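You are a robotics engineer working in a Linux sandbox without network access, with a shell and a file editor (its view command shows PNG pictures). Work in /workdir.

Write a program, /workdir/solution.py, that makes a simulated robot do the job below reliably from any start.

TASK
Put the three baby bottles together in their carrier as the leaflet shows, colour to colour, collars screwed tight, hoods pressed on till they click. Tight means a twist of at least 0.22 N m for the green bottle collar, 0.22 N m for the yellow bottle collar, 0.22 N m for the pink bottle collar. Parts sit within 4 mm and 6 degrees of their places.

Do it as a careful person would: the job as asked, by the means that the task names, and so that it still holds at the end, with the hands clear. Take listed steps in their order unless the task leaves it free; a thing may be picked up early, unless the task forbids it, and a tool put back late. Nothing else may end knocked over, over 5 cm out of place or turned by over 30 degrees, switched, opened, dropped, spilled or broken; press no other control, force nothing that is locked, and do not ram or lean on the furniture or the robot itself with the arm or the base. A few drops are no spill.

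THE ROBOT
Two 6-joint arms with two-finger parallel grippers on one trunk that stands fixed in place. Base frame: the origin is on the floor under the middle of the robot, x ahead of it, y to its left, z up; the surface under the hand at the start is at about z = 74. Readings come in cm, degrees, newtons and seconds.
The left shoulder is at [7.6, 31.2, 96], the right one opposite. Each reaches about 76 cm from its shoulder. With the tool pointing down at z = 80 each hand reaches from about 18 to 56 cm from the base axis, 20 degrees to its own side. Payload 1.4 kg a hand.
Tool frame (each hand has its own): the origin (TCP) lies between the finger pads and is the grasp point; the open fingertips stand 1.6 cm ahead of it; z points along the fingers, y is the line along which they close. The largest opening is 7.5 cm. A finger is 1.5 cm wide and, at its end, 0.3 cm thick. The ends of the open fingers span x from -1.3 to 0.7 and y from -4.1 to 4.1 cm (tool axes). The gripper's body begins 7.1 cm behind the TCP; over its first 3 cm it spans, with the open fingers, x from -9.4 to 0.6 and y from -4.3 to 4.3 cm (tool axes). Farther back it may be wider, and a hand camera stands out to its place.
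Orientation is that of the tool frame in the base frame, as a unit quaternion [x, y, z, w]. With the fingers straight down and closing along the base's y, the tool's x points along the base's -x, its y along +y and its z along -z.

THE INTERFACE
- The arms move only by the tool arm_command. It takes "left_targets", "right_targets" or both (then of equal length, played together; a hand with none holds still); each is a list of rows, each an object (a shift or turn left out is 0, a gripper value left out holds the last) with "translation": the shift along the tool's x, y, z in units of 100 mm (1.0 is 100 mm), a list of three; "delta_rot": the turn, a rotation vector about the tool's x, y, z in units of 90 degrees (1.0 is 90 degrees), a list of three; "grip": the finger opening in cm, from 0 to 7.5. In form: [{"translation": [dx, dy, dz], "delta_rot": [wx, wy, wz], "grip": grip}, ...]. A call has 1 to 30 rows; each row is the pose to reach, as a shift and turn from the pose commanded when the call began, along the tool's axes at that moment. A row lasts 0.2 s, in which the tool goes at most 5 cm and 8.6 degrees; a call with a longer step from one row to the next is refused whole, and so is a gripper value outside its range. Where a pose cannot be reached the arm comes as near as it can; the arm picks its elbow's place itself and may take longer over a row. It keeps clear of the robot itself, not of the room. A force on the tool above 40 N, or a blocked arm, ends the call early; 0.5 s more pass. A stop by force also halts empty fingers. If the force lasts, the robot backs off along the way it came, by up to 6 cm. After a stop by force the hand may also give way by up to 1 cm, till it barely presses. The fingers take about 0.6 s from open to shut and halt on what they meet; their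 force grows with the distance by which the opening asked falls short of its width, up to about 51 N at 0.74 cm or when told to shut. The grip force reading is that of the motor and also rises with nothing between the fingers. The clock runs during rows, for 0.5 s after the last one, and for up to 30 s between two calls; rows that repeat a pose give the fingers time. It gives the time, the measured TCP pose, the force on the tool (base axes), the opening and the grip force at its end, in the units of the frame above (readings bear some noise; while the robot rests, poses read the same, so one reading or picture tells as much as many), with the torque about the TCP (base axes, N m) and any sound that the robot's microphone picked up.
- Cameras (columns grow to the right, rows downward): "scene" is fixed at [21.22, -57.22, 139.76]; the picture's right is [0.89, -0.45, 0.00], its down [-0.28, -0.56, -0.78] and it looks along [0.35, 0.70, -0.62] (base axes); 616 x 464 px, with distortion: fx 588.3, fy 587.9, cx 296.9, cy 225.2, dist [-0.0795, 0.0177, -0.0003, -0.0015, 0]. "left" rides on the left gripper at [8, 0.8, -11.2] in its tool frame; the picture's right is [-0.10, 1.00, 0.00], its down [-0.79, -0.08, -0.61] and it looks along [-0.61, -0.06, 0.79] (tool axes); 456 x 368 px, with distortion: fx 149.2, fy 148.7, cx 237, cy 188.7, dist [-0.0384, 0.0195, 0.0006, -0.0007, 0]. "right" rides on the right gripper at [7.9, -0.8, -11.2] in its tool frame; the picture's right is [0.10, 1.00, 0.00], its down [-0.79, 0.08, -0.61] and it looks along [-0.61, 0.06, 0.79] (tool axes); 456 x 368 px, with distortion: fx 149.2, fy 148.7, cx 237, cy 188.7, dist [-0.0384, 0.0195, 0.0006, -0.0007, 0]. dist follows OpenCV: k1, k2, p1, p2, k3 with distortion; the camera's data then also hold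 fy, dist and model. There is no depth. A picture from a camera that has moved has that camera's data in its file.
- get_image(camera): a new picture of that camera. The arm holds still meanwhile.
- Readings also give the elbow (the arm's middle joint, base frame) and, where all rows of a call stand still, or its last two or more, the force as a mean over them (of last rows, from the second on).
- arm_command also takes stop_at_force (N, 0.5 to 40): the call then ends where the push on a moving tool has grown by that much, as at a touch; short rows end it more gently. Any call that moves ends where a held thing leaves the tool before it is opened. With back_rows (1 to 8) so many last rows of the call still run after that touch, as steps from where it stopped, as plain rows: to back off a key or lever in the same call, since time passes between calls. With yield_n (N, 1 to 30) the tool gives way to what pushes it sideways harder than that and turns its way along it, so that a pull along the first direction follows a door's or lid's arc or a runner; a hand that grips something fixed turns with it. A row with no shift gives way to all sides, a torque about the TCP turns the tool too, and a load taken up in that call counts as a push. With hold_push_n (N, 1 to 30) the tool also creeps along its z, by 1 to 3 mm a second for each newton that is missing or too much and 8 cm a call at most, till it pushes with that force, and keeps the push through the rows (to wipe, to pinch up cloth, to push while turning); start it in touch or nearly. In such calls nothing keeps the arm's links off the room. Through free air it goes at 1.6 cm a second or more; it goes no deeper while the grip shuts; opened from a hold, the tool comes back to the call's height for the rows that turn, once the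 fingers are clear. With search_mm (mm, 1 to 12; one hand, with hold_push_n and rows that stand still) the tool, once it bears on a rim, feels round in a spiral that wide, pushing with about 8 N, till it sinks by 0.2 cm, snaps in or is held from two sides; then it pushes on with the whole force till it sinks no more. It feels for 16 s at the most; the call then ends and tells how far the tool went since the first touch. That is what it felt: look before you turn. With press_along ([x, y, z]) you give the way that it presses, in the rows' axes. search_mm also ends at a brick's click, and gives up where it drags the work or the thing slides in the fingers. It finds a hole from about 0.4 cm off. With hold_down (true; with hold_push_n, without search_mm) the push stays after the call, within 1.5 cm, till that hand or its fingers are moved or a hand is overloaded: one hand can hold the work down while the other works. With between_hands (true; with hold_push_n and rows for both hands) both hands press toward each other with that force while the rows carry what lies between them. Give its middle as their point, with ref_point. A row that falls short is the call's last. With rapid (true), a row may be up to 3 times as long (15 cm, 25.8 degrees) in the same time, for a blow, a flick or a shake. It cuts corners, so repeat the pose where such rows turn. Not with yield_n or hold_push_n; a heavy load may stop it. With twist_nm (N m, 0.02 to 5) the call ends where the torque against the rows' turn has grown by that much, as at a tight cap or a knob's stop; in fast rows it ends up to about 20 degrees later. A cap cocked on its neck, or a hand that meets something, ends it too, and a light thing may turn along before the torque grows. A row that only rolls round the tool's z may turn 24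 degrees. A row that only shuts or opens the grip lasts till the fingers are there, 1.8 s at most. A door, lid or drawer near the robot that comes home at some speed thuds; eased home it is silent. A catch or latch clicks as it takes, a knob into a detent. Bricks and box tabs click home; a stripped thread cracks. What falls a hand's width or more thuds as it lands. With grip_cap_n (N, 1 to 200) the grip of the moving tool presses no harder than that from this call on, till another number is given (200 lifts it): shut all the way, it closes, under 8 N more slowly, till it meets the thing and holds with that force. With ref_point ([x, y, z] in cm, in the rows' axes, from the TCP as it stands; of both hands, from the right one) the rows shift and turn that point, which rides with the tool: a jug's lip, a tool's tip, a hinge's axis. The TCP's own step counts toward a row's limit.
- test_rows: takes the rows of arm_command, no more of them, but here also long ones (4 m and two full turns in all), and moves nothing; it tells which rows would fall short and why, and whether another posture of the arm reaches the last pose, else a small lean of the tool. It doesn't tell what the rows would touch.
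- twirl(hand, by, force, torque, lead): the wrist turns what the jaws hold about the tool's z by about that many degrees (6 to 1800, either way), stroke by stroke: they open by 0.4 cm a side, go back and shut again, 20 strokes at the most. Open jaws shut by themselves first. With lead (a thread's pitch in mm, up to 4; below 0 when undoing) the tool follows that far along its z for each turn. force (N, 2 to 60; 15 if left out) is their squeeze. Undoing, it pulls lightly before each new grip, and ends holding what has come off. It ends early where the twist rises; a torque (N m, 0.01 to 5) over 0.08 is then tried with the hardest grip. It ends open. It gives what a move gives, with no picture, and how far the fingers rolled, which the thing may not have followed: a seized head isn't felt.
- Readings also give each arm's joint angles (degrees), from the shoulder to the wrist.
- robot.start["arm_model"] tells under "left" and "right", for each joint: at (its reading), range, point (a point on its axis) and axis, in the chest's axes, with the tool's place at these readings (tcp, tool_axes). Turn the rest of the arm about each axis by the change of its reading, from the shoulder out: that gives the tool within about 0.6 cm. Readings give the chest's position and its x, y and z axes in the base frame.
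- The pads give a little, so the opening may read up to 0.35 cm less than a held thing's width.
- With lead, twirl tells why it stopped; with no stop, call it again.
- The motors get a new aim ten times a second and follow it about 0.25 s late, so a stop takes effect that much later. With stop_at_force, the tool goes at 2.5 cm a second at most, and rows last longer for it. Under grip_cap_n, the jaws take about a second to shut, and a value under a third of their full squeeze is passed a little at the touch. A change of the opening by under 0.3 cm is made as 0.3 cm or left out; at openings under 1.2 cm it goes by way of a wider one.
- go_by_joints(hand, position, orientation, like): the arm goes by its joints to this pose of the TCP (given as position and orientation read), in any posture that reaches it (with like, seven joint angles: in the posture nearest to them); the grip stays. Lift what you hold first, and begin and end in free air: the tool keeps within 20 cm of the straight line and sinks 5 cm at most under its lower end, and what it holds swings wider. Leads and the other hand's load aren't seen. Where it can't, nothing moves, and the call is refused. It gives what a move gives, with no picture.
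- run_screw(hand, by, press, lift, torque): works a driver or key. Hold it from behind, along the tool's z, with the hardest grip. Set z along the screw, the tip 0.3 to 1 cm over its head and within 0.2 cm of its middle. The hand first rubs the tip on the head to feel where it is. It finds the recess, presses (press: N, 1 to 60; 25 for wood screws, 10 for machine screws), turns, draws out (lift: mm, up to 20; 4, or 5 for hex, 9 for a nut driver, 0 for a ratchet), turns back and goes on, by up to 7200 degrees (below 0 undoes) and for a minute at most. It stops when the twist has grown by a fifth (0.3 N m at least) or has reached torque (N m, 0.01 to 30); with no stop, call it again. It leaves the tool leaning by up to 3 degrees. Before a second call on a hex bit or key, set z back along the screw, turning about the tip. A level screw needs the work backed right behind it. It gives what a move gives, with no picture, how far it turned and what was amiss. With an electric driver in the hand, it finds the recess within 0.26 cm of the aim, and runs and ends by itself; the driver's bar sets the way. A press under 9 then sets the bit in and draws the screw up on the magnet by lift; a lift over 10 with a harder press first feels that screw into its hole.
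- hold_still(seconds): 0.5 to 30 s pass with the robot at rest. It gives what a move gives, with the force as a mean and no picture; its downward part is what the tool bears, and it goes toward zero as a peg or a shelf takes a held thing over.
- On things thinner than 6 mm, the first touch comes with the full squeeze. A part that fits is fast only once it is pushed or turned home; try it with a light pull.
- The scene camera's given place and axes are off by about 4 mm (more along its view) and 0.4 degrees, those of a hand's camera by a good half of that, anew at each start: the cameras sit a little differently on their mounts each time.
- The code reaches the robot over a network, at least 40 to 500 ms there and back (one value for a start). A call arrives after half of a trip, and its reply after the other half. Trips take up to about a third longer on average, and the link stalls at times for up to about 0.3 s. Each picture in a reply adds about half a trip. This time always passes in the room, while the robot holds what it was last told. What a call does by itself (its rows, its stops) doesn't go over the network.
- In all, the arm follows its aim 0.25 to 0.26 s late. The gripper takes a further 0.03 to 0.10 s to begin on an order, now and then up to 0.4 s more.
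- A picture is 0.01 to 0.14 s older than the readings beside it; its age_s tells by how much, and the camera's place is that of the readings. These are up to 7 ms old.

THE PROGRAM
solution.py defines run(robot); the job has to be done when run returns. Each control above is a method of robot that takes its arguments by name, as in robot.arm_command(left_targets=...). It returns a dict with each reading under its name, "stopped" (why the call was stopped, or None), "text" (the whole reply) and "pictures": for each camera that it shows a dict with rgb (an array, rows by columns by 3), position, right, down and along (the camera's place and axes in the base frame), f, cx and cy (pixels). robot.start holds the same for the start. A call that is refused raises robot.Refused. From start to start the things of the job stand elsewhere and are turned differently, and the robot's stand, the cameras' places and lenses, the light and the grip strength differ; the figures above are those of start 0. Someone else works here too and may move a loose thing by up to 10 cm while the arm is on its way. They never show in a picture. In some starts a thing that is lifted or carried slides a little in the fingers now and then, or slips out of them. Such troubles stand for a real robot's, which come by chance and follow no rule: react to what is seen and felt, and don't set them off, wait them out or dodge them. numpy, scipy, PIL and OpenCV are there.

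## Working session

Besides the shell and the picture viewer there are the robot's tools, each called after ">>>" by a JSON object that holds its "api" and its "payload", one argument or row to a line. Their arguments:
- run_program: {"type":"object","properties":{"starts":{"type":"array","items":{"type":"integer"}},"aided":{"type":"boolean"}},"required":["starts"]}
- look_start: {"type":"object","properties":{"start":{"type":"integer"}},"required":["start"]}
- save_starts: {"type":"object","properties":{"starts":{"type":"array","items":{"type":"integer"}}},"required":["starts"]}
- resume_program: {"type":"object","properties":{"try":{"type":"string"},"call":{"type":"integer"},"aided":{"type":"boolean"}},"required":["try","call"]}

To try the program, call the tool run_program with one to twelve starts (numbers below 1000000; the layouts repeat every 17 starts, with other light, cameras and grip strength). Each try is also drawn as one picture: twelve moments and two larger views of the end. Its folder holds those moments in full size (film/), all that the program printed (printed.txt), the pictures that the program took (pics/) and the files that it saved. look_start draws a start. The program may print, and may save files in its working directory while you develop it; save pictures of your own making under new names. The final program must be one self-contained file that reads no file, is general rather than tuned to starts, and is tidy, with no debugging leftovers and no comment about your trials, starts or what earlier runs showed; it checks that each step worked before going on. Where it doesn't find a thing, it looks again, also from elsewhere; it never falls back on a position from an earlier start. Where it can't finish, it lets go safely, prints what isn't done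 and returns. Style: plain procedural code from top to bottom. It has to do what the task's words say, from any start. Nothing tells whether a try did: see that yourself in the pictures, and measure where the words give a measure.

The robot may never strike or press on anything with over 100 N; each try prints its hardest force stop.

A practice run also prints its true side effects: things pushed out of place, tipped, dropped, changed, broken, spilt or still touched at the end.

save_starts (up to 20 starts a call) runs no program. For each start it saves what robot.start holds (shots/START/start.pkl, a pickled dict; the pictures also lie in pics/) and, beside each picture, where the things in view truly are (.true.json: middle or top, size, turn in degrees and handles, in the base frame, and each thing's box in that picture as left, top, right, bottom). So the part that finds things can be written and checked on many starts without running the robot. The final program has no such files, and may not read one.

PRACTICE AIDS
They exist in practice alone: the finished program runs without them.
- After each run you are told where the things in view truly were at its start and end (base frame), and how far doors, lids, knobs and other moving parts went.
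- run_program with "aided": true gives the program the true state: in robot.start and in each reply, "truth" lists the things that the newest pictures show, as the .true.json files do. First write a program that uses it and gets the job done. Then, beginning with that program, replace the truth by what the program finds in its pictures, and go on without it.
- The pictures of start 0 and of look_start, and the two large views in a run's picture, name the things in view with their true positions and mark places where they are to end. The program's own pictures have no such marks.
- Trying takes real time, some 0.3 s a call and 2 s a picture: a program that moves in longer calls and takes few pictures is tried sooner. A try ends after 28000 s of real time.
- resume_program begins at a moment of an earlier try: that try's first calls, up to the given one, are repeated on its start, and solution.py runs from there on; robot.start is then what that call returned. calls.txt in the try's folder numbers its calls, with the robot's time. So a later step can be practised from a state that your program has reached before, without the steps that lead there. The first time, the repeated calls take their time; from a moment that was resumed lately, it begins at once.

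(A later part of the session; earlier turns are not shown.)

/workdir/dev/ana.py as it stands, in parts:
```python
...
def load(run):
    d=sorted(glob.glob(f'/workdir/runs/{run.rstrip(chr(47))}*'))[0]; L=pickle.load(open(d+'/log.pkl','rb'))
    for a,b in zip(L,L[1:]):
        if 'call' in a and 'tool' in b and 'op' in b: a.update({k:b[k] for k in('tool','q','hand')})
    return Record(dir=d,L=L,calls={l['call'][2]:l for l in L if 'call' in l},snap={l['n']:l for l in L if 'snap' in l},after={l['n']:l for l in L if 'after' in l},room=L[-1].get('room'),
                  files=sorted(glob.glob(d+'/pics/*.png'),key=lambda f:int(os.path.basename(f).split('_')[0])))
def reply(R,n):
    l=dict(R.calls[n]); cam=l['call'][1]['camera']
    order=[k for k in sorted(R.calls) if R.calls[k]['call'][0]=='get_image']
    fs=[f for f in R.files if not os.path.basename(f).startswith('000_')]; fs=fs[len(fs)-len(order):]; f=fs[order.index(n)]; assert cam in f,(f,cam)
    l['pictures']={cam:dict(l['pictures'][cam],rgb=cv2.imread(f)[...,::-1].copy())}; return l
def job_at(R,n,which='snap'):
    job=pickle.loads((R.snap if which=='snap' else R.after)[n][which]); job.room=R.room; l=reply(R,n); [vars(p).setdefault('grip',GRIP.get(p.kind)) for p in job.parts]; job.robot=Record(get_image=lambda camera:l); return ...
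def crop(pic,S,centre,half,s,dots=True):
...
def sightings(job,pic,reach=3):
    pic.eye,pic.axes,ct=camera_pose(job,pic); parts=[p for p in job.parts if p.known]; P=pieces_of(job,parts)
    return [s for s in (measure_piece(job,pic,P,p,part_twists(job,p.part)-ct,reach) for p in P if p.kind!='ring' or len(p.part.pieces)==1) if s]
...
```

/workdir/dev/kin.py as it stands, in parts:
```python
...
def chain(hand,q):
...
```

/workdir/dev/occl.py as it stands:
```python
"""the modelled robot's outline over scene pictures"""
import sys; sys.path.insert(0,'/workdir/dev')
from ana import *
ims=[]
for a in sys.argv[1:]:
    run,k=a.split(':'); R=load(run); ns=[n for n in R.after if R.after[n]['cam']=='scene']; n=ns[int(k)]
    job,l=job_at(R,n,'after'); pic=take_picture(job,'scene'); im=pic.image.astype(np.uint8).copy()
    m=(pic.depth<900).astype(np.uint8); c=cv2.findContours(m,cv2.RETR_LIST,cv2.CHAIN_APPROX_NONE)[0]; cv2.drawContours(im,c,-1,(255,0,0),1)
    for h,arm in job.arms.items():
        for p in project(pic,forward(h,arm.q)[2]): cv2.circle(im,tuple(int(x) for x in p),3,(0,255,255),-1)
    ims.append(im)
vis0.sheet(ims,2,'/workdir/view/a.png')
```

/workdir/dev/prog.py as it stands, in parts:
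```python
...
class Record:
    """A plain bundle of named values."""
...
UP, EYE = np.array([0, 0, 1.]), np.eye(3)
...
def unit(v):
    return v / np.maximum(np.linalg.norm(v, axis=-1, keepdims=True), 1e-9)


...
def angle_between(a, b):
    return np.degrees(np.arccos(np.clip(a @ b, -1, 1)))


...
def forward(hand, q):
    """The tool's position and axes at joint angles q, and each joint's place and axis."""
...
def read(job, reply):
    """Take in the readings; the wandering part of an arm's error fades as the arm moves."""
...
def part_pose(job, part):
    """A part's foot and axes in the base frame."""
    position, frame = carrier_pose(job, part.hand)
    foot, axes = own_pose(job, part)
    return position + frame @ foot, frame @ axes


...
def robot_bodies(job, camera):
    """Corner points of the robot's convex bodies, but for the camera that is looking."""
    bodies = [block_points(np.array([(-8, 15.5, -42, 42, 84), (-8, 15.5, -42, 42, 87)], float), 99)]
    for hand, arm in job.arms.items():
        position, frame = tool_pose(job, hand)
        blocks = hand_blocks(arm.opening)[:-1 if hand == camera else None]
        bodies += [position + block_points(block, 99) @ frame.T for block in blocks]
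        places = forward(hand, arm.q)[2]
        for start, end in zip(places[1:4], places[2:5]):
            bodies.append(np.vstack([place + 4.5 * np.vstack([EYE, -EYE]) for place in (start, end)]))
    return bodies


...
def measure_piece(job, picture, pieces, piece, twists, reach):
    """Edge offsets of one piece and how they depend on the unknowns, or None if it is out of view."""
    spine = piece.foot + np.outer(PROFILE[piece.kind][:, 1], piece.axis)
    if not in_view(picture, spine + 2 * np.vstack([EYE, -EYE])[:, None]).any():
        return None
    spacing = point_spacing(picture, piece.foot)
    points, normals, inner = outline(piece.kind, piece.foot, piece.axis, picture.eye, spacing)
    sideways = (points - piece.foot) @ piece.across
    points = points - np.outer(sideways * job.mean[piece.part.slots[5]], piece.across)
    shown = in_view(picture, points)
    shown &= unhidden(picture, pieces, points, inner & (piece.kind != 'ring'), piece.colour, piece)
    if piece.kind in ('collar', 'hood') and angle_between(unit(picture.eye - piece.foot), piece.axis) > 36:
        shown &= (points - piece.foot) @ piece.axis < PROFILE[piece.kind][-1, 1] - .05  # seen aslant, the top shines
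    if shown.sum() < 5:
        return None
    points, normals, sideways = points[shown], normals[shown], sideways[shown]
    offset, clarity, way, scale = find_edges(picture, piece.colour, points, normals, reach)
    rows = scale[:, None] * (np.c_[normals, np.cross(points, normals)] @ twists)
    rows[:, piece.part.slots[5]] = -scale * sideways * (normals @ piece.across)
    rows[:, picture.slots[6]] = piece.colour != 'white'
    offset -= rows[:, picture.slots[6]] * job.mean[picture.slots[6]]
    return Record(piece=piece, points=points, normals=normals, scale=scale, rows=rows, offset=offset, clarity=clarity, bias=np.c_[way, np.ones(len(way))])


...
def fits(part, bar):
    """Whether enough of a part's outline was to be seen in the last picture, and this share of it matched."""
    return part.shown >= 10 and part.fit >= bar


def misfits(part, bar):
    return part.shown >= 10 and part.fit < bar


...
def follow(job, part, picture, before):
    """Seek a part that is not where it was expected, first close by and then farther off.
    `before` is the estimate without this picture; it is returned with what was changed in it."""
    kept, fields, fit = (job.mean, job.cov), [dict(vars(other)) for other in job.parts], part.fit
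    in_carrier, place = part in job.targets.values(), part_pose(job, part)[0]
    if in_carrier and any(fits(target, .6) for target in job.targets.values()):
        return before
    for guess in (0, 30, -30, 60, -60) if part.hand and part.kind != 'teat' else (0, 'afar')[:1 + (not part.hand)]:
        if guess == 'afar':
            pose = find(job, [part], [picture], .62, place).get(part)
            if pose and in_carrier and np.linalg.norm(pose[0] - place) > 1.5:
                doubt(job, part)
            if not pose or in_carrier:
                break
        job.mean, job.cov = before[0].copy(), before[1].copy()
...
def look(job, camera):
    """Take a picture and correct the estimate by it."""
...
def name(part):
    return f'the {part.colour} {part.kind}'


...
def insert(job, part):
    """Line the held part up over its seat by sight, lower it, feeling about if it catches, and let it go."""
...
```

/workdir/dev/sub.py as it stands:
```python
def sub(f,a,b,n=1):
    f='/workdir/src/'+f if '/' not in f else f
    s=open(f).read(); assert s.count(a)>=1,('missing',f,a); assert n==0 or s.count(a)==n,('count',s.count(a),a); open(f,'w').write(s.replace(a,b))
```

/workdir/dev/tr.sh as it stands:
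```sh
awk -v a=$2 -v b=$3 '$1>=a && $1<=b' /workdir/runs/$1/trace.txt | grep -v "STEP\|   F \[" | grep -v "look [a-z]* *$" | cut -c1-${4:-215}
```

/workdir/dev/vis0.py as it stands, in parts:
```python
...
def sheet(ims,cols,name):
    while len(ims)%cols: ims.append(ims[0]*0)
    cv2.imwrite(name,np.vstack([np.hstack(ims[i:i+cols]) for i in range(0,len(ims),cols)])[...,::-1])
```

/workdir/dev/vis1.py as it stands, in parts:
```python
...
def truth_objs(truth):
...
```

```bash
cd /workdir; cp -r src old/src_057; cat dev/sub.py; cat mk.sh; python3 - <<'E'
import sys; sys.path.insert(0,'dev')
from sub import sub
sub('src/c_vis.py','''        places = forward(hand, arm.q)[2]
        for start, end in zip(places[1:4], places[2:5]):
            bodies.append(np.vstack([place + 4.5 * np.vstack([EYE, -EYE]) for place in (start, end)]))
''','''        _, _, (_, shoulder, elbow, knuckle, wrist, _), axes = forward(hand, arm.q)
        crook = elbow + 6 * unit(np.cross(knuckle - elbow, axes[2]))  # the forearm stands off its joint
        for link in ((shoulder, elbow), (elbow, crook, knuckle), (knuckle, wrist)):
            bodies.append(np.vstack([place + 4.5 * np.vstack([EYE, -EYE]) for place in link]))
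''')
sub('src/f_look.py','''    if in_carrier and any(fits(target, .6) for target in job.targets.values()):
''','''    if in_carrier and (not picture.hand or any(fits(target, .6) for target in job.targets.values())):
''')
sub('src/f_look.py','''    """Seek a part that is not where it was expected, first close by and then farther off.
    `before` is the estimate without this picture; it is returned with what was changed in it."""
''','''    """Seek a part that is not where it was expected, first close by and then farther off; the carrier
    only with a hand's camera, and if nothing in it matches.
    `before` is the estimate without this picture; it is returned with what was changed in it."""
''')
E
cp dev/prog.py /tmp/prog_old.py; sh mk.sh; python3 dev/occl.py 058_start1003:28 056_start216:10 056_start218:20 056_start221:30
```

```text
def sub(f,a,b,n=1):
    f='/workdir/src/'+f if '/' not in f else f
    s=open(f).read(); assert s.count(a)>=1,('missing',f,a); assert n==0 or s.count(a)==n,('count',s.count(a),a); open(f,'w').write(s.replace(a,b))
cd /workdir; cat src/*.py > dev/final.py
python3 - <<'PY'
s=open('/workdir/dev/final.py').read()
a='return Record(piece=piece, rows=rows,'; assert a in s
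s=s.replace(a,'return Record(piece=piece, points=points, normals=normals, scale=scale, rows=rows,')
import re
s,n=re.subn(r'(\n( +)for i, j in zip\(\*linear_sum_assignment[^\n]*\n)',r'\1\2    group[i].score = table[i, j]\n',s); assert n==1
open('/workdir/dev/prog.py','w').write(s)
PY
```

View /workdir/view/a.png

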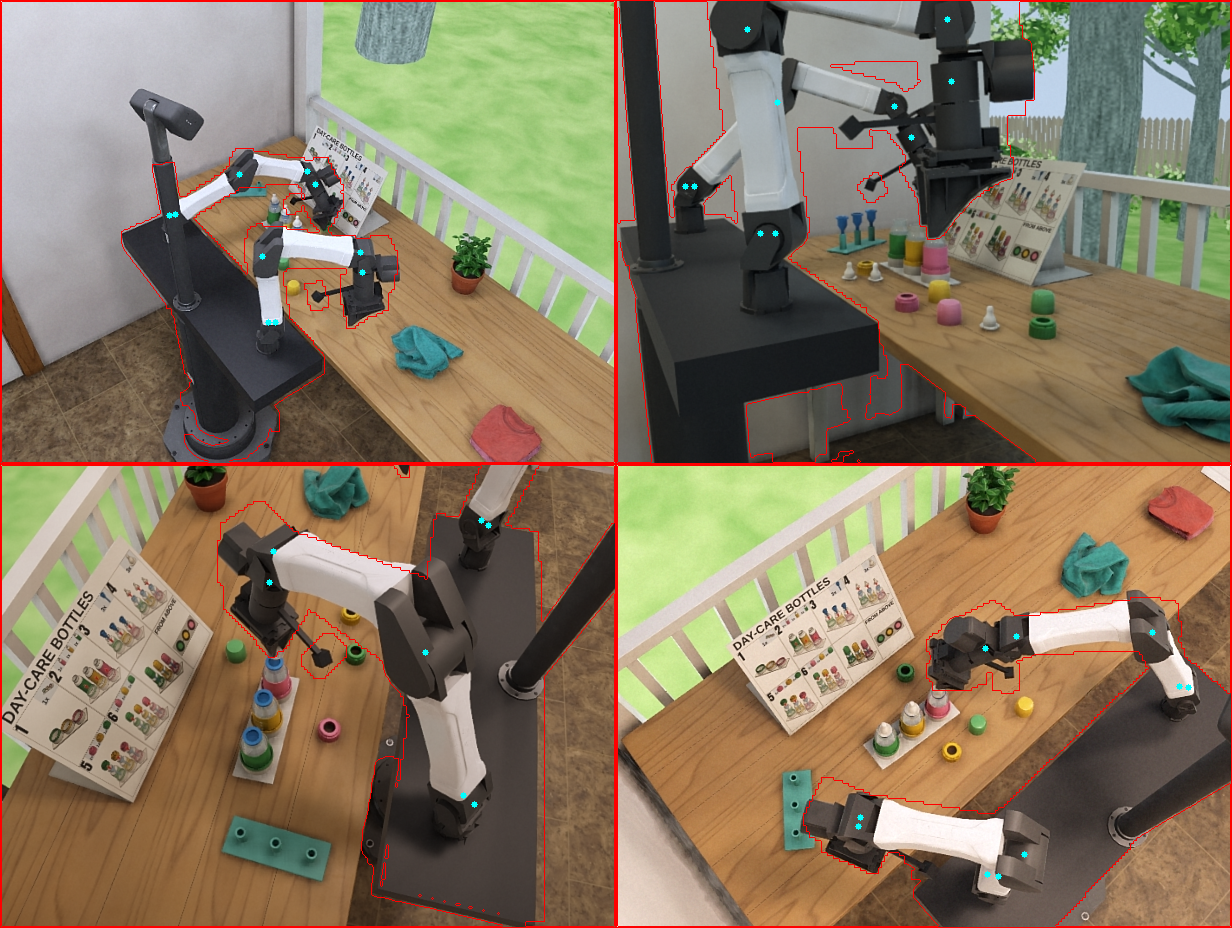

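```bash
cd /workdir; nproc; cat > dev/strays.py <<'E'
"""re-run the logged scene looks: misfits before and now"""
import sys; sys.path.insert(0,'/workdir/dev')
from ana import *
for run in sys.argv[1:]:
    R=load(run); ns=[n for n in R.after if R.after[n]['cam']=='scene'][1:]; old=new=0; jumps=[]
    for n in ns:
        job,l=job_at(R,n); was=pickle.loads(R.after[n]['after']); look(job,'scene')
        old+=sum(misfits(p,.42) for p in was.parts); new+=sum(misfits(p,.42) for p in job.parts)
        for p,w in zip(job.parts,was.parts):
            d=np.linalg.norm(part_pose(job,p)[0]-part_pose(was,w)[0])
            if d>.25 or p.doubted!=w.doubted: jumps.append((n,p.kind,p.colour,round(float(d),2),w.doubted,p.doubted))
    print(run,len(ns),'misfits',old,'->',new,jumps,flush=True)
E
ls runs | grep "^05[568]" | OMP_NUM_THREADS=1 xargs -P 4 -n 1 python3 dev/strays.py
```

```text
2
055_start210 48 misfits 39 -> 1 []
055_start209 48 misfits 3 -> 2 []
055_start208 46 misfits 17 -> 12 [(199, 'teat', 'white', 0.37, False, False)]
055_start211 54 misfits 12 -> 8 []
055_start213 51 misfits 54 -> 26 []
055_start214 45 misfits 2 -> 2 []
055_start215 46 misfits 1 -> 1 []
055_start212 51 misfits 4 -> 0 []
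056_start219 45 misfits 1 -> 0 []
056_start218 45 misfits 25 -> 4 []
056_start216 48 misfits 4 -> 4 []
056_start217 46 misfits 63 -> 40 []
056_start222 45 misfits 11 -> 9 []
056_start221 48 misfits 15 -> 7 []
056_start220 51 misfits 6 -> 5 []
058_start1003 46 misfits 70 -> 32 []
056_start223 48 misfits 4 -> 3 []
056_start224 45 misfits 3 -> 3 []
056_start225 45 misfits 15 -> 6 []
```

```bash
cd /workdir; cat > dev/strayview.py <<'E'
import sys; sys.path.insert(0,'/workdir/dev')
from ana import *
ims=[]
for a in sys.argv[1:]:
    run,k=a.split(':'); R=load(run); ns=[n for n in R.after if R.after[n]['cam']=='scene'][1:]
    if k.startswith('n'): ns=[int(k[1:])]
    else: ns=ns[int(k):]
    for n in ns:
        job,l=job_at(R,n); pic=look(job,'scene'); bad=[p for p in job.parts if misfits(p,.42)]
        if k.startswith('n'): bad=[p for p in job.parts if p.over]
        if bad:
            print(run,n,[(name(p),p.shown,round(p.fit,2)) for p in bad]); c=part_pose(job,bad[0])[0]+[0,0,3]
            m=(pic.depth<900).astype(np.uint8); S=sightings(job,pic); pic.image=pic.image.copy(); cv2.drawContours(pic.image,cv2.findContours(m,cv2.RETR_LIST,cv2.CHAIN_APPROX_NONE)[0],-1,(255,0,255),1)
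            ims.append(crop(pic,S,c,45,4.4)); break
vis0.sheet(ims,3,'/workdir/view/a.png')
E
python3 dev/strayview.py 056_start217:8 056_start217:28 055_start213:10 055_start213:30 058_start1003:14 056_start216:n266
```

```text
056_start217 126 [('the green hood', 50, np.float64(0.37))]
056_start217 344 [('the green hood', 50, np.float64(0.37))]
055_start213 172 [('the white teat', 15, np.float64(0.4))]
055_start213 361 [('the yellow bottle', 19, np.float64(0.0))]
058_start1003 176 [('the yellow bottle', 14, np.float64(0.21))]
056_start216 266 [('the white teat', 12, np.float64(0.57))]
```

View /workdir/view/a.png

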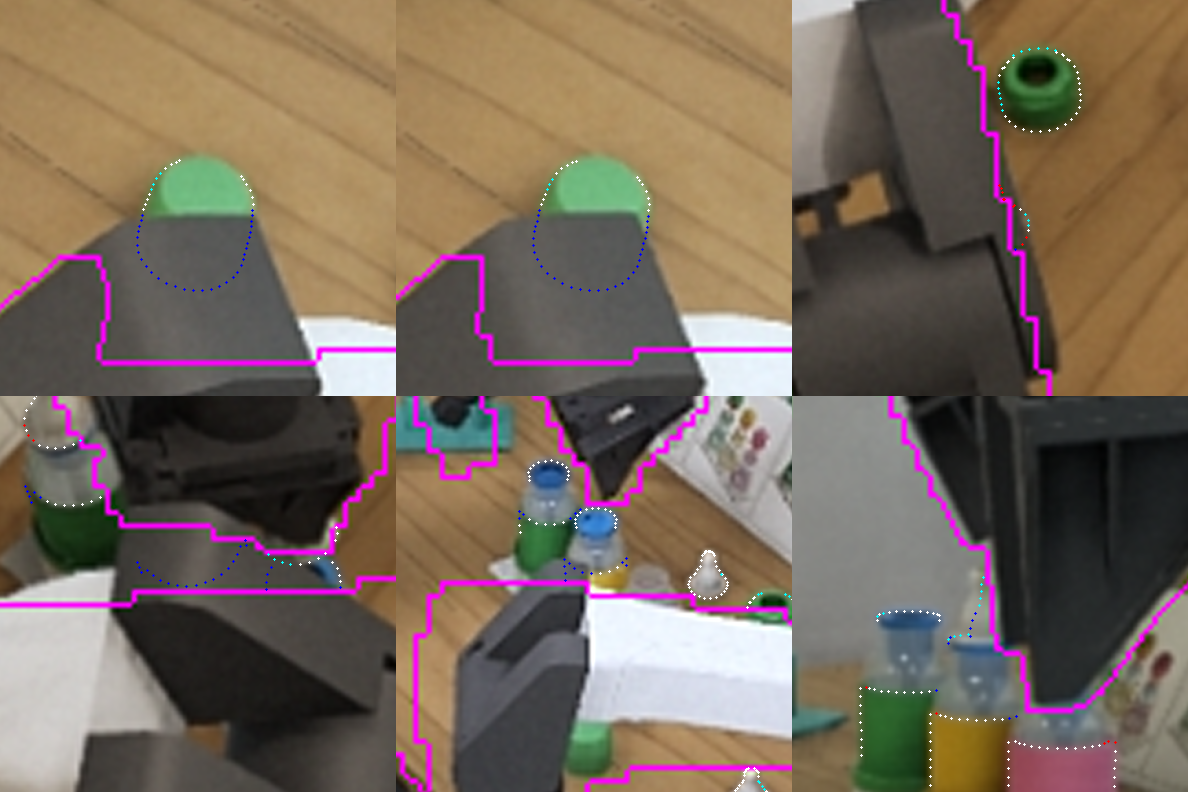

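```bash
cd /workdir; python3 - <<'E'
import sys; sys.path.insert(0,'dev')
from sub import sub
sub('src/c_vis.py','place + 4.5 * np.vstack([EYE, -EYE]) for place in link','place + 6.5 * np.vstack([EYE, -EYE]) for place in link')
E
sh mk.sh; ls runs | grep "^05[568]" | OMP_NUM_THREADS=1 xargs -P 2 -n 1 python3 dev/strays.py
```

```text
055_start209 48 misfits 3 -> 1 []
055_start208 46 misfits 17 -> 5 []
055_start210 48 misfits 39 -> 1 []
055_start211 54 misfits 12 -> 5 []
055_start213 51 misfits 54 -> 3 [(273, 'teat', 'white', 0.45, False, False)]
055_start212 51 misfits 4 -> 0 []
055_start215 46 misfits 1 -> 0 [(93, 'bottle', 'yellow', 0.26, False, False)]
055_start214 45 misfits 2 -> 0 []
056_start216 48 misfits 4 -> 4 []
056_start217 46 misfits 63 -> 14 []
056_start218 45 misfits 25 -> 3 []
056_start219 45 misfits 1 -> 0 []
056_start220 51 misfits 6 -> 5 []
056_start221 48 misfits 15 -> 2 [(163, 'vent', 'blue', 0.26, False, False), (194, 'vent', 'blue', 0.46, False, False)]
056_start222 45 misfits 11 -> 4 [(158, 'vent', 'blue', 0.3, False, False), (191, 'vent', 'blue', 0.79, False, False)]
056_start223 48 misfits 4 -> 3 []
056_start224 45 misfits 3 -> 0 [(158, 'vent', 'blue', 0.43, False, False)]
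056_start225 45 misfits 15 -> 3 [(130, 'vent', 'blue', 1.49, False, False)]
058_start1003 46 misfits 70 -> 0 []
```

```bash
cd /workdir; sh dev/tr.sh 056_start225 120 150; sh dev/tr.sh 056_start222 186 200; cat > /tmp/v.py <<'E'
import sys; sys.path.insert(0,'/workdir/dev')
from ana import *
ims=[]
for run,n in [('056_start225',130),('056_start222',191),('056_start221',194),('056_start224',158),('055_start213',273),('055_start215',93)]:
    R=load(run); job,l=job_at(R,n); pic=look(job,'scene'); p=[p for p in job.parts if p.hand or p.over][0]; print(run,n,p.kind,p.shown,p.fit)
    c=part_pose(job,p)[0]+[0,0,5]
    m=(pic.depth<900).astype(np.uint8); S=sightings(job,pic); pic.image=pic.image.copy(); cv2.drawContours(pic.image,cv2.findContours(m,cv2.RETR_LIST,cv2.CHAIN_APPROX_NONE)[0],-1,(255,0,255),1)
    ims.append(crop(pic,S,c,70,2.8))
vis0.sheet(ims,3,'/workdir/view/a.png')
E
python3 /tmp/v.py
```

```text
121   look left vent 43/0.91 tilt 0.0/0 e[-0.11  0.26  0.02]
126   look left vent* 72/0.86 tilt 4.4/6 e[-0.2   0.36  0.12]
127   look scene vent* 0/0.00 tilt 4.4/6 e[-0.2   0.36  0.12]
127  picked 3.34
127  insert
130   look scene vent* 8/0.50 tilt 8.8/1 e[0.93 0.34 0.28] | bottle 10/1.00 tilt 0.0/0 e[0.1  0.45 0.02] | REL [ 0.83 -0.11  0.26] | off [ 1.23 -0.78 10.71]
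131   look left vent* 82/0.96 tilt 4.0/1 e[0.34 0.43 0.23] | bottle 12/1.00 tilt 0.0/0 e[0.12 0.47 0.02] | REL [ 0.22 -0.04  0.2 ] | off [ 0.33 -0.48 10.62]
134   look left vent* 82/0.95 tilt 2.2/5 e[0.12 0.43 0.36] | bottle 12/0.92 tilt 0.0/0 e[0.11 0.47 0.02] | REL [ 0.   -0.05  0.34] | off [-0.55  0.14  9.64]
141   lower reached 1.19 F [-2.1  1.4  1.4]
146   look left vent 28/1.00 tilt 0.9/0 e[0.18 0.49 0.14] | bottle 16/0.94 tilt 0.0/0 e[0.12 0.47 0.02] | REL [0.06 0.02 0.11] | off [ 0.05 -0.    0.11]
147   look scene vent 0/0.00 tilt 1.0/0 e[0.17 0.5  0.14] | bottle 9/1.00 tilt 0.0/0 e[0.11 0.47 0.02] | REL [0.07 0.02 0.11] | off [ 0.05 -0.    0.11]
147 FIT blue vent -> yellow try 1 t 267.4 cpu 53
147  plan left lean 10 yaw 15 way [0. 0. 1.] cost 0.1 at [35.51 40.02 74.8 ] detour []
149   look left vent 32/0.94 tilt 0.1/0 e[-0.19  0.32  0.01]
186   look left vent* 86/1.00 tilt 2.7/3 e[-0.06  0.18  0.17]
187   look scene vent* 35/0.92 tilt 2.3/3 e[-0.01  0.17  0.16]
187  picked 3.44
187  insert
191   look scene vent* 35/0.33 tilt 1.0/2 e[0.14 0.04 0.09] | bottle 12/1.00 tilt 0.1/0 e[ 0.22  0.11 -0.  ] | REL [-0.08 -0.07  0.1 ] | off [-0.45  0.27 10.5 ] stray vb:35/0.3
192   look left vent* 83/0.91 tilt 1.0/2 e[0.21 0.09 0.03] | bottle 12/1.00 tilt 0.1/0 e[ 0.21  0.12 -0.  ] | REL [-0.   -0.03  0.04] | off [-0.35  0.34 10.44]
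195   look left vent* 84/0.95 tilt 0.3/1 e[0.26 0.18 0.09] | bottle 12/1.00 tilt 0.1/0 e[ 0.21  0.13 -0.01] | REL [0.04 0.05 0.1 ] | off [0.04 0.07 9.7 ]
056_start225 130 vent 0 0.0
056_start222 191 vent 20 0.6
056_start221 194 vent 0 0.0
056_start224 158 vent 0 0.0
055_start213 273 teat 0 0.0
055_start215 93 bottle 0 0.0
```

View /workdir/view/a.png

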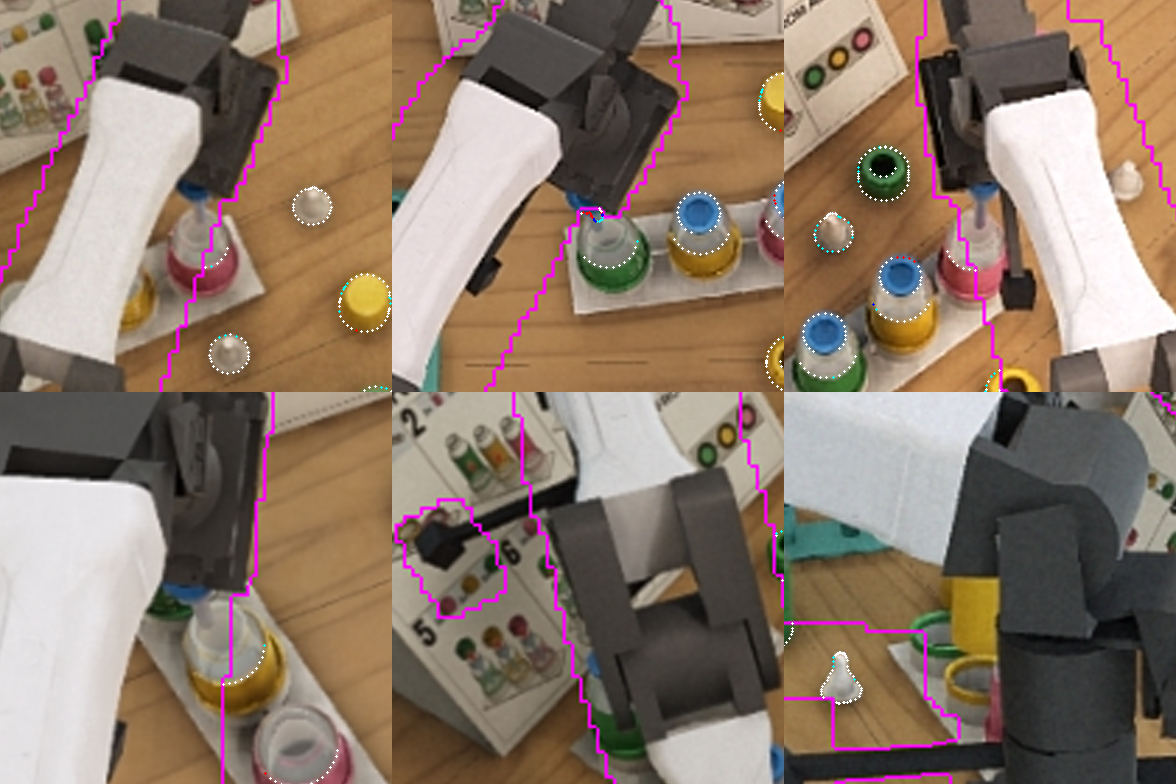

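```bash
cd /workdir; python3 - <<'E'
import sys; sys.path.insert(0,'dev')
from sub import sub
sub('src/c_vis.py','''        for link in ((shoulder, elbow), (elbow, crook, knuckle), (knuckle, wrist)):
            bodies.append(np.vstack([place + 6.5 * np.vstack([EYE, -EYE]) for place in link]))
''','''        chain = shoulder, elbow, crook, knuckle, wrist
        for start, end, size in zip(chain, chain[1:], (4.5, 6.5, 4.5, 4.5)):
            bodies.append(np.vstack([place + size * np.vstack([EYE, -EYE]) for place in (start, end)]))
''')
E
sh mk.sh; ls runs | grep "^05[568]" | OMP_NUM_THREADS=1 xargs -P 2 -n 1 python3 dev/strays.py; python3 dev/occl.py 058_start1003:28 056_start217:10 056_start218:20 056_start221:30; python3 dev/lint.py dev/final.py
```

```text
055_start208 46 misfits 17 -> 8 []
055_start209 48 misfits 3 -> 2 []
055_start210 48 misfits 39 -> 1 []
055_start211 54 misfits 12 -> 8 []
055_start212 51 misfits 4 -> 0 []
055_start213 51 misfits 54 -> 5 [(273, 'teat', 'white', 0.45, False, False)]
055_start214 45 misfits 2 -> 1 []
055_start215 46 misfits 1 -> 1 []
056_start216 48 misfits 4 -> 4 []
056_start217 46 misfits 63 -> 39 []
056_start218 45 misfits 25 -> 2 []
056_start219 45 misfits 1 -> 0 []
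056_start220 51 misfits 6 -> 6 []
056_start221 48 misfits 15 -> 5 []
056_start222 45 misfits 11 -> 7 []
056_start223 48 misfits 4 -> 3 []
056_start224 45 misfits 3 -> 2 [(190, 'vent', 'blue', 1.31, False, False)]
058_start1003 46 misfits 70 -> 32 [(282, 'hood', 'pink', 0.61, False, False)]
056_start225 45 misfits 15 -> 4 [(161, 'vent', 'blue', 1.65, False, False), (191, 'vent', 'blue', 1.84, False, False)]
unused local __init__ in Record
unused local opening in hand_blocks
unused local side in hand_blocks
unused local spacing in block_points
unused local position in robot_bodies
unused local frame in robot_bodies
unused local size in robot_bodies
unused local height in arc
unused local sense in arc
unused local foot in pieces_at
unused local across in pieces_at
unused local axis in pieces_at
unused local job in pieces_of
unused local widest in track
unused local twists in track
unused local reaches in track
unused local finger_twists in track
unused local pieces in part_scores
unused local free in part_scores
unused local height in part_scores
unused local axes in part_scores
unused local pictures in find
unused local pieces in find
unused local ignored in obstacles
unused local foot in hand_points
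unused local circle in hand_points
unused local hand in pace
unused local stride in command
unused local frame in lifted
unused local outward in lifted
unused local shifts in lifted
unused local job in swing
unused local colours in survey
unused local views in survey
unused local lowest in hanging_poses
unused local aside in plan_grip
unused local lead in screw
unused local kind in next_part
unused globals []
fields never read []
longest line 120 lines 1889
```

View /workdir/view/a.png

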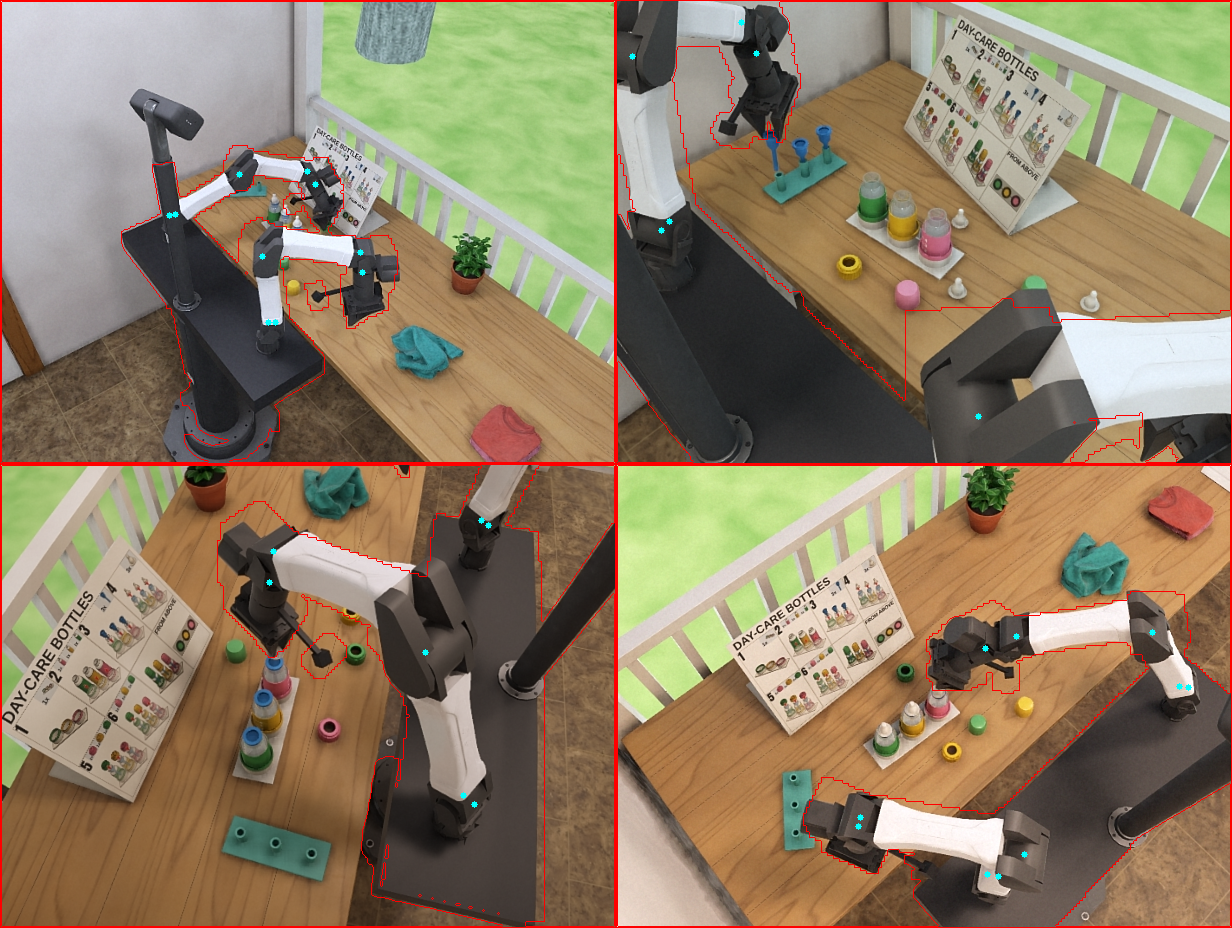

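```bash
cd /workdir; cat > dev/variants.py <<'E'
"""errors (against the truth) after the scene looks of insert, for variants of the program"""
import sys,types,re; sys.path.insert(0,'/workdir/dev')
from ana import *
HALF={'ring':0,'bottle':5.6,'vent':4.5,'teat':2.075,'collar':1.3,'hood':2.0}
src=open('/workdir/dev/prog.py').read()
def variant(sizes,share=0,crook=6,skip=False):
    s=src.replace('(4.5, 6.5, 4.5, 4.5)',str(sizes)).replace('crook = elbow + 6 *',f'crook = elbow + {crook} *')
    assert '    if shown.sum() < 5:\n' in s
    s=s.replace('    if shown.sum() < 5:\n',f'    if shown.sum() < 5 or not picture.hand and shown.mean() < {share}:\n')
    m=types.ModuleType('v'); exec(s,m.__dict__); m.skip=skip; return m
V={'old':variant((4.5,)*4,0,0.01),'none':variant((4.5,)*4,skip=True),'brk':variant((4.5,6.5,4.5,4.5)),'wide':variant((4.5,6.5,6.5,4.5)),
   'wide.2':variant((4.5,6.5,6.5,4.5),.2),'wide.3':variant((4.5,6.5,6.5,4.5),.3),'wide.4':variant((4.5,6.5,6.5,4.5),.4)}
def tobj(truth,p,c):
    if p.kind=='ring':
        T=[o for o in vis1.truth_objs(truth) if o['kind']=='ring' and o['col']==p.colour]; return (T[0]['base'],0) if T else None
    T=[t for t in truth if t['name'].split()[-1].replace('tube','vent')==p.kind and (p.kind in('vent','teat') or t['name'].startswith(p.colour))]
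    if not T: return None
    t=min(T,key=lambda t:np.linalg.norm(np.array(t['centre'])-c)); return (np.array(t['centre']),t['tilt']) if np.linalg.norm(np.array(t['centre'])-c)<3 else None
out=[]
for run in sys.argv[2:]:
    R=load(run)
    for n in [n for n in R.after if R.after[n]['cam']=='scene' and 'insert' in R.calls[n]['ctx']]:
        job,l=job_at(R,n); held=any(p.hand for p in job.parts); m=n+1 if held else n-1; l2=reply(R,m); truth=l2['truth']+l['truth']; row={}
        for key,v in V.items():
            job,l=job_at(R,n)
            if not v.skip: v.look(job,'scene')
            if held: job.robot=Record(get_image=lambda camera:l2); v.look(job,l2['call'][1]['camera'])
            P=[[p for p in job.parts if p.slots[0]==s][0] for s in R.after[n]['focus']]; E=[]
            for p in P:
                f,a=part_pose(job,p); c=f+HALF[p.kind]*a[:,2]; t=tobj(truth,p,c)
                if t: E.append((c-t[0],angle_between(a[:,2],UP)-t[1]))
            if len(E)==2: row[key]=np.r_[E[0][0]-E[1][0],E[0][1]]
        if len(row)==len(V): out.append((run,n,P[0].kind,held,row))
pickle.dump(out,open(sys.argv[1],'wb'))
E
R=($(ls runs | grep "^05[568]")); export OMP_NUM_THREADS=1; (time python3 dev/variants.py /tmp/va.pkl ${R[@]:0:10}) & (python3 dev/variants.py /tmp/vb.pkl ${R[@]:10}) & wait
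cat > dev/varsum.py <<'E'
import pickle,numpy as np
D=pickle.load(open('/tmp/va.pkl','rb'))+pickle.load(open('/tmp/vb.pkl','rb'))
for held in (True,False):
  for kind in ('bottle','vent','teat','collar','hood'):
    d=[r[4] for r in D if r[2]==kind and r[3]==held]; print('held' if held else 'left',kind,len(d))
    for k in d[0]:
        e=np.array([x[k] for x in d]); xy=np.hypot(e[:,0],e[:,1])
        print(f'   {k:7} xy rms {np.sqrt((xy**2).mean()):.3f} max {xy.max():.2f} | z rms {np.sqrt((e[:,2]**2).mean()):.3f} | tilt rms {np.sqrt((e[:,3]**2).mean()):.2f} max {abs(e[:,3]).max():.1f}')
E
python3 dev/varsum.py
```

```text
held bottle 57
   old     xy rms 0.089 max 0.17 | z rms 0.088 | tilt rms 0.46 max 1.1
   none    xy rms 0.104 max 0.25 | z rms 0.089 | tilt rms 0.47 max 0.9
   brk     xy rms 0.088 max 0.17 | z rms 0.087 | tilt rms 0.46 max 0.9
   wide    xy rms 0.088 max 0.17 | z rms 0.089 | tilt rms 0.47 max 0.9
   wide.2  xy rms 0.089 max 0.17 | z rms 0.089 | tilt rms 0.47 max 0.9
   wide.3  xy rms 0.089 max 0.17 | z rms 0.090 | tilt rms 0.47 max 0.9
   wide.4  xy rms 0.089 max 0.17 | z rms 0.089 | tilt rms 0.47 max 0.9
held vent 57
   old     xy rms 0.116 max 0.34 | z rms 0.123 | tilt rms 0.81 max 3.0
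   none    xy rms 0.129 max 0.34 | z rms 0.132 | tilt rms 0.76 max 1.8
   brk     xy rms 0.164 max 0.54 | z rms 0.115 | tilt rms 1.60 max 7.0
   wide    xy rms 0.116 max 0.34 | z rms 0.127 | tilt rms 0.71 max 1.7
   wide.2  xy rms 0.116 max 0.34 | z rms 0.127 | tilt rms 0.71 max 1.7
   wide.3  xy rms 0.117 max 0.34 | z rms 0.127 | tilt rms 0.73 max 1.8
   wide.4  xy rms 0.118 max 0.34 | z rms 0.125 | tilt rms 0.72 max 1.8
held teat 64
   old     xy rms 0.114 max 0.29 | z rms 0.139 | tilt rms 0.80 max 2.0
   none    xy rms 0.114 max 0.25 | z rms 0.133 | tilt rms 0.83 max 2.5
   brk     xy rms 0.111 max 0.25 | z rms 0.131 | tilt rms 0.81 max 2.0
   wide    xy rms 0.112 max 0.25 | z rms 0.131 | tilt rms 0.80 max 2.0
   wide.2  xy rms 0.112 max 0.25 | z rms 0.132 | tilt rms 0.79 max 1.9
   wide.3  xy rms 0.115 max 0.25 | z rms 0.135 | tilt rms 0.78 max 1.9
   wide.4  xy rms 0.115 max 0.25 | z rms 0.134 | tilt rms 0.84 max 2.5
held collar 57
   old     xy rms 0.135 max 0.32 | z rms 0.090 | tilt rms 0.61 max 1.9
   none    xy rms 0.142 max 0.32 | z rms 0.098 | tilt rms 0.58 max 1.8
   brk     xy rms 0.135 max 0.32 | z rms 0.090 | tilt rms 0.62 max 1.9
   wide    xy rms 0.135 max 0.32 | z rms 0.090 | tilt rms 0.62 max 1.9
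   wide.2  xy rms 0.135 max 0.32 | z rms 0.091 | tilt rms 0.59 max 1.9
   wide.3  xy rms 0.139 max 0.31 | z rms 0.093 | tilt rms 0.61 max 1.9
   wide.4  xy rms 0.142 max 0.31 | z rms 0.095 | tilt rms 0.60 max 1.9
held hood 59
   old     xy rms 0.126 max 0.29 | z rms 0.114 | tilt rms 1.26 max 3.9
   none    xy rms 0.143 max 0.33 | z rms 0.132 | tilt rms 1.26 max 3.9
   brk     xy rms 0.126 max 0.29 | z rms 0.114 | tilt rms 1.26 max 3.9
   wide    xy rms 0.127 max 0.29 | z rms 0.114 | tilt rms 1.27 max 3.9
   wide.2  xy rms 0.132 max 0.29 | z rms 0.116 | tilt rms 1.26 max 3.9
   wide.3  xy rms 0.137 max 0.33 | z rms 0.120 | tilt rms 1.28 max 3.9
   wide.4  xy rms 0.141 max 0.33 | z rms 0.122 | tilt rms 1.28 max 3.9
left bottle 57
   old     xy rms 0.091 max 0.17 | z rms 0.089 | tilt rms 1.11 max 2.1
   none    xy rms 0.100 max 0.17 | z rms 0.062 | tilt rms 1.18 max 2.0
   brk     xy rms 0.091 max 0.17 | z rms 0.090 | tilt rms 1.11 max 2.1
   wide    xy rms 0.092 max 0.18 | z rms 0.088 | tilt rms 1.11 max 2.1
   wide.2  xy rms 0.092 max 0.16 | z rms 0.086 | tilt rms 1.13 max 2.1
   wide.3  xy rms 0.094 max 0.17 | z rms 0.074 | tilt rms 1.14 max 2.0
   wide.4  xy rms 0.097 max 0.17 | z rms 0.066 | tilt rms 1.17 max 2.0
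left vent 57
   old     xy rms 0.080 max 0.16 | z rms 0.095 | tilt rms 0.72 max 1.6
   none    xy rms 0.069 max 0.14 | z rms 0.127 | tilt rms 0.81 max 1.6
   brk     xy rms 0.078 max 0.16 | z rms 0.093 | tilt rms 0.73 max 1.6
   wide    xy rms 0.077 max 0.16 | z rms 0.100 | tilt rms 0.74 max 1.6
   wide.2  xy rms 0.076 max 0.16 | z rms 0.101 | tilt rms 0.74 max 1.6
   wide.3  xy rms 0.075 max 0.16 | z rms 0.106 | tilt rms 0.74 max 1.6
   wide.4  xy rms 0.072 max 0.16 | z rms 0.114 | tilt rms 0.79 max 1.6
left teat 64
   old     xy rms 0.164 max 0.83 | z rms 0.116 | tilt rms 2.41 max 16.2
   none    xy rms 0.128 max 0.38 | z rms 0.100 | tilt rms 1.50 max 6.3
   brk     xy rms 0.164 max 0.83 | z rms 0.116 | tilt rms 2.42 max 16.2
   wide    xy rms 0.164 max 0.83 | z rms 0.110 | tilt rms 2.42 max 16.2
   wide.2  xy rms 0.128 max 0.38 | z rms 0.099 | tilt rms 1.33 max 4.8
   wide.3  xy rms 0.128 max 0.38 | z rms 0.099 | tilt rms 1.33 max 4.9
   wide.4  xy rms 0.128 max 0.38 | z rms 0.099 | tilt rms 1.33 max 4.9
left collar 57
   old     xy rms 0.071 max 0.15 | z rms 0.063 | tilt rms 1.95 max 5.1
   none    xy rms 0.078 max 0.14 | z rms 0.059 | tilt rms 1.97 max 5.1
   brk     xy rms 0.072 max 0.15 | z rms 0.062 | tilt rms 1.94 max 5.1
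   wide    xy rms 0.072 max 0.15 | z rms 0.062 | tilt rms 1.94 max 5.1
   wide.2  xy rms 0.076 max 0.15 | z rms 0.062 | tilt rms 1.97 max 5.1
   wide.3  xy rms 0.076 max 0.15 | z rms 0.059 | tilt rms 1.97 max 5.1
   wide.4  xy rms 0.079 max 0.16 | z rms 0.058 | tilt rms 1.98 max 5.1
left hood 59
   old     xy rms 0.082 max 0.23 | z rms 0.084 | tilt rms 1.83 max 4.3
   none    xy rms 0.106 max 0.45 | z rms 0.098 | tilt rms 2.01 max 5.6
   brk     xy rms 0.082 max 0.23 | z rms 0.084 | tilt rms 1.83 max 4.3
   wide    xy rms 0.083 max 0.26 | z rms 0.086 | tilt rms 1.85 max 4.7
   wide.2  xy rms 0.088 max 0.31 | z rms 0.095 | tilt rms 1.90 max 5.6
   wide.3  xy rms 0.087 max 0.31 | z rms 0.094 | tilt rms 1.86 max 5.6
   wide.4  xy rms 0.106 max 0.44 | z rms 0.099 | tilt rms 1.98 max 5.6
real	9m19.188s
user	9m8.003s
sys	0m3.976s
```

```bash
cd /workdir; python3 - <<'E'
import sys; sys.path.insert(0,'dev')
from sub import sub
sub('src/c_vis.py','(4.5, 6.5, 4.5, 4.5)','(4.5, 6.5, 6.5, 4.5)')
sub('src/c_vis.py','''    if shown.sum() < 5:
''','''    if shown.sum() < 5 or not picture.hand and shown.mean() < .2:  # from afar, a sliver only misleads
''')
E
sh mk.sh; diff old/solution_057.py dev/final.py; python3 dev/lint.py dev/final.py | tail -3; cp dev/final.py solution.py; cp dev/final.py old/solution_059.py
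```

```text
402,404c402,406
<         places = forward(hand, arm.q)[2]
<         for start, end in zip(places[1:4], places[2:5]):
<             bodies.append(np.vstack([place + 4.5 * np.vstack([EYE, -EYE]) for place in (start, end)]))
---
>         _, _, (_, shoulder, elbow, knuckle, wrist, _), axes = forward(hand, arm.q)
>         crook = elbow + 6 * unit(np.cross(knuckle - elbow, axes[2]))  # the forearm stands off its joint
>         chain = shoulder, elbow, crook, knuckle, wrist
>         for start, end, size in zip(chain, chain[1:], (4.5, 6.5, 6.5, 4.5)):
>             bodies.append(np.vstack([place + size * np.vstack([EYE, -EYE]) for place in (start, end)]))
586c588
<     if shown.sum() < 5:
---
>     if shown.sum() < 5 or not picture.hand and shown.mean() < .2:  # from afar, a sliver only misleads
1087c1089,1090
<     """Seek a part that is not where it was expected, first close by and then farther off.
---
>     """Seek a part that is not where it was expected, first close by and then farther off; the carrier
>     only with a hand's camera, and if nothing in it matches.
1091c1094
<     if in_carrier and any(fits(target, .6) for target in job.targets.values()):
---
>     if in_carrier and (not picture.hand or any(fits(target, .6) for target in job.targets.values())):
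unused globals []
fields never read []
longest line 120 lines 1889
```

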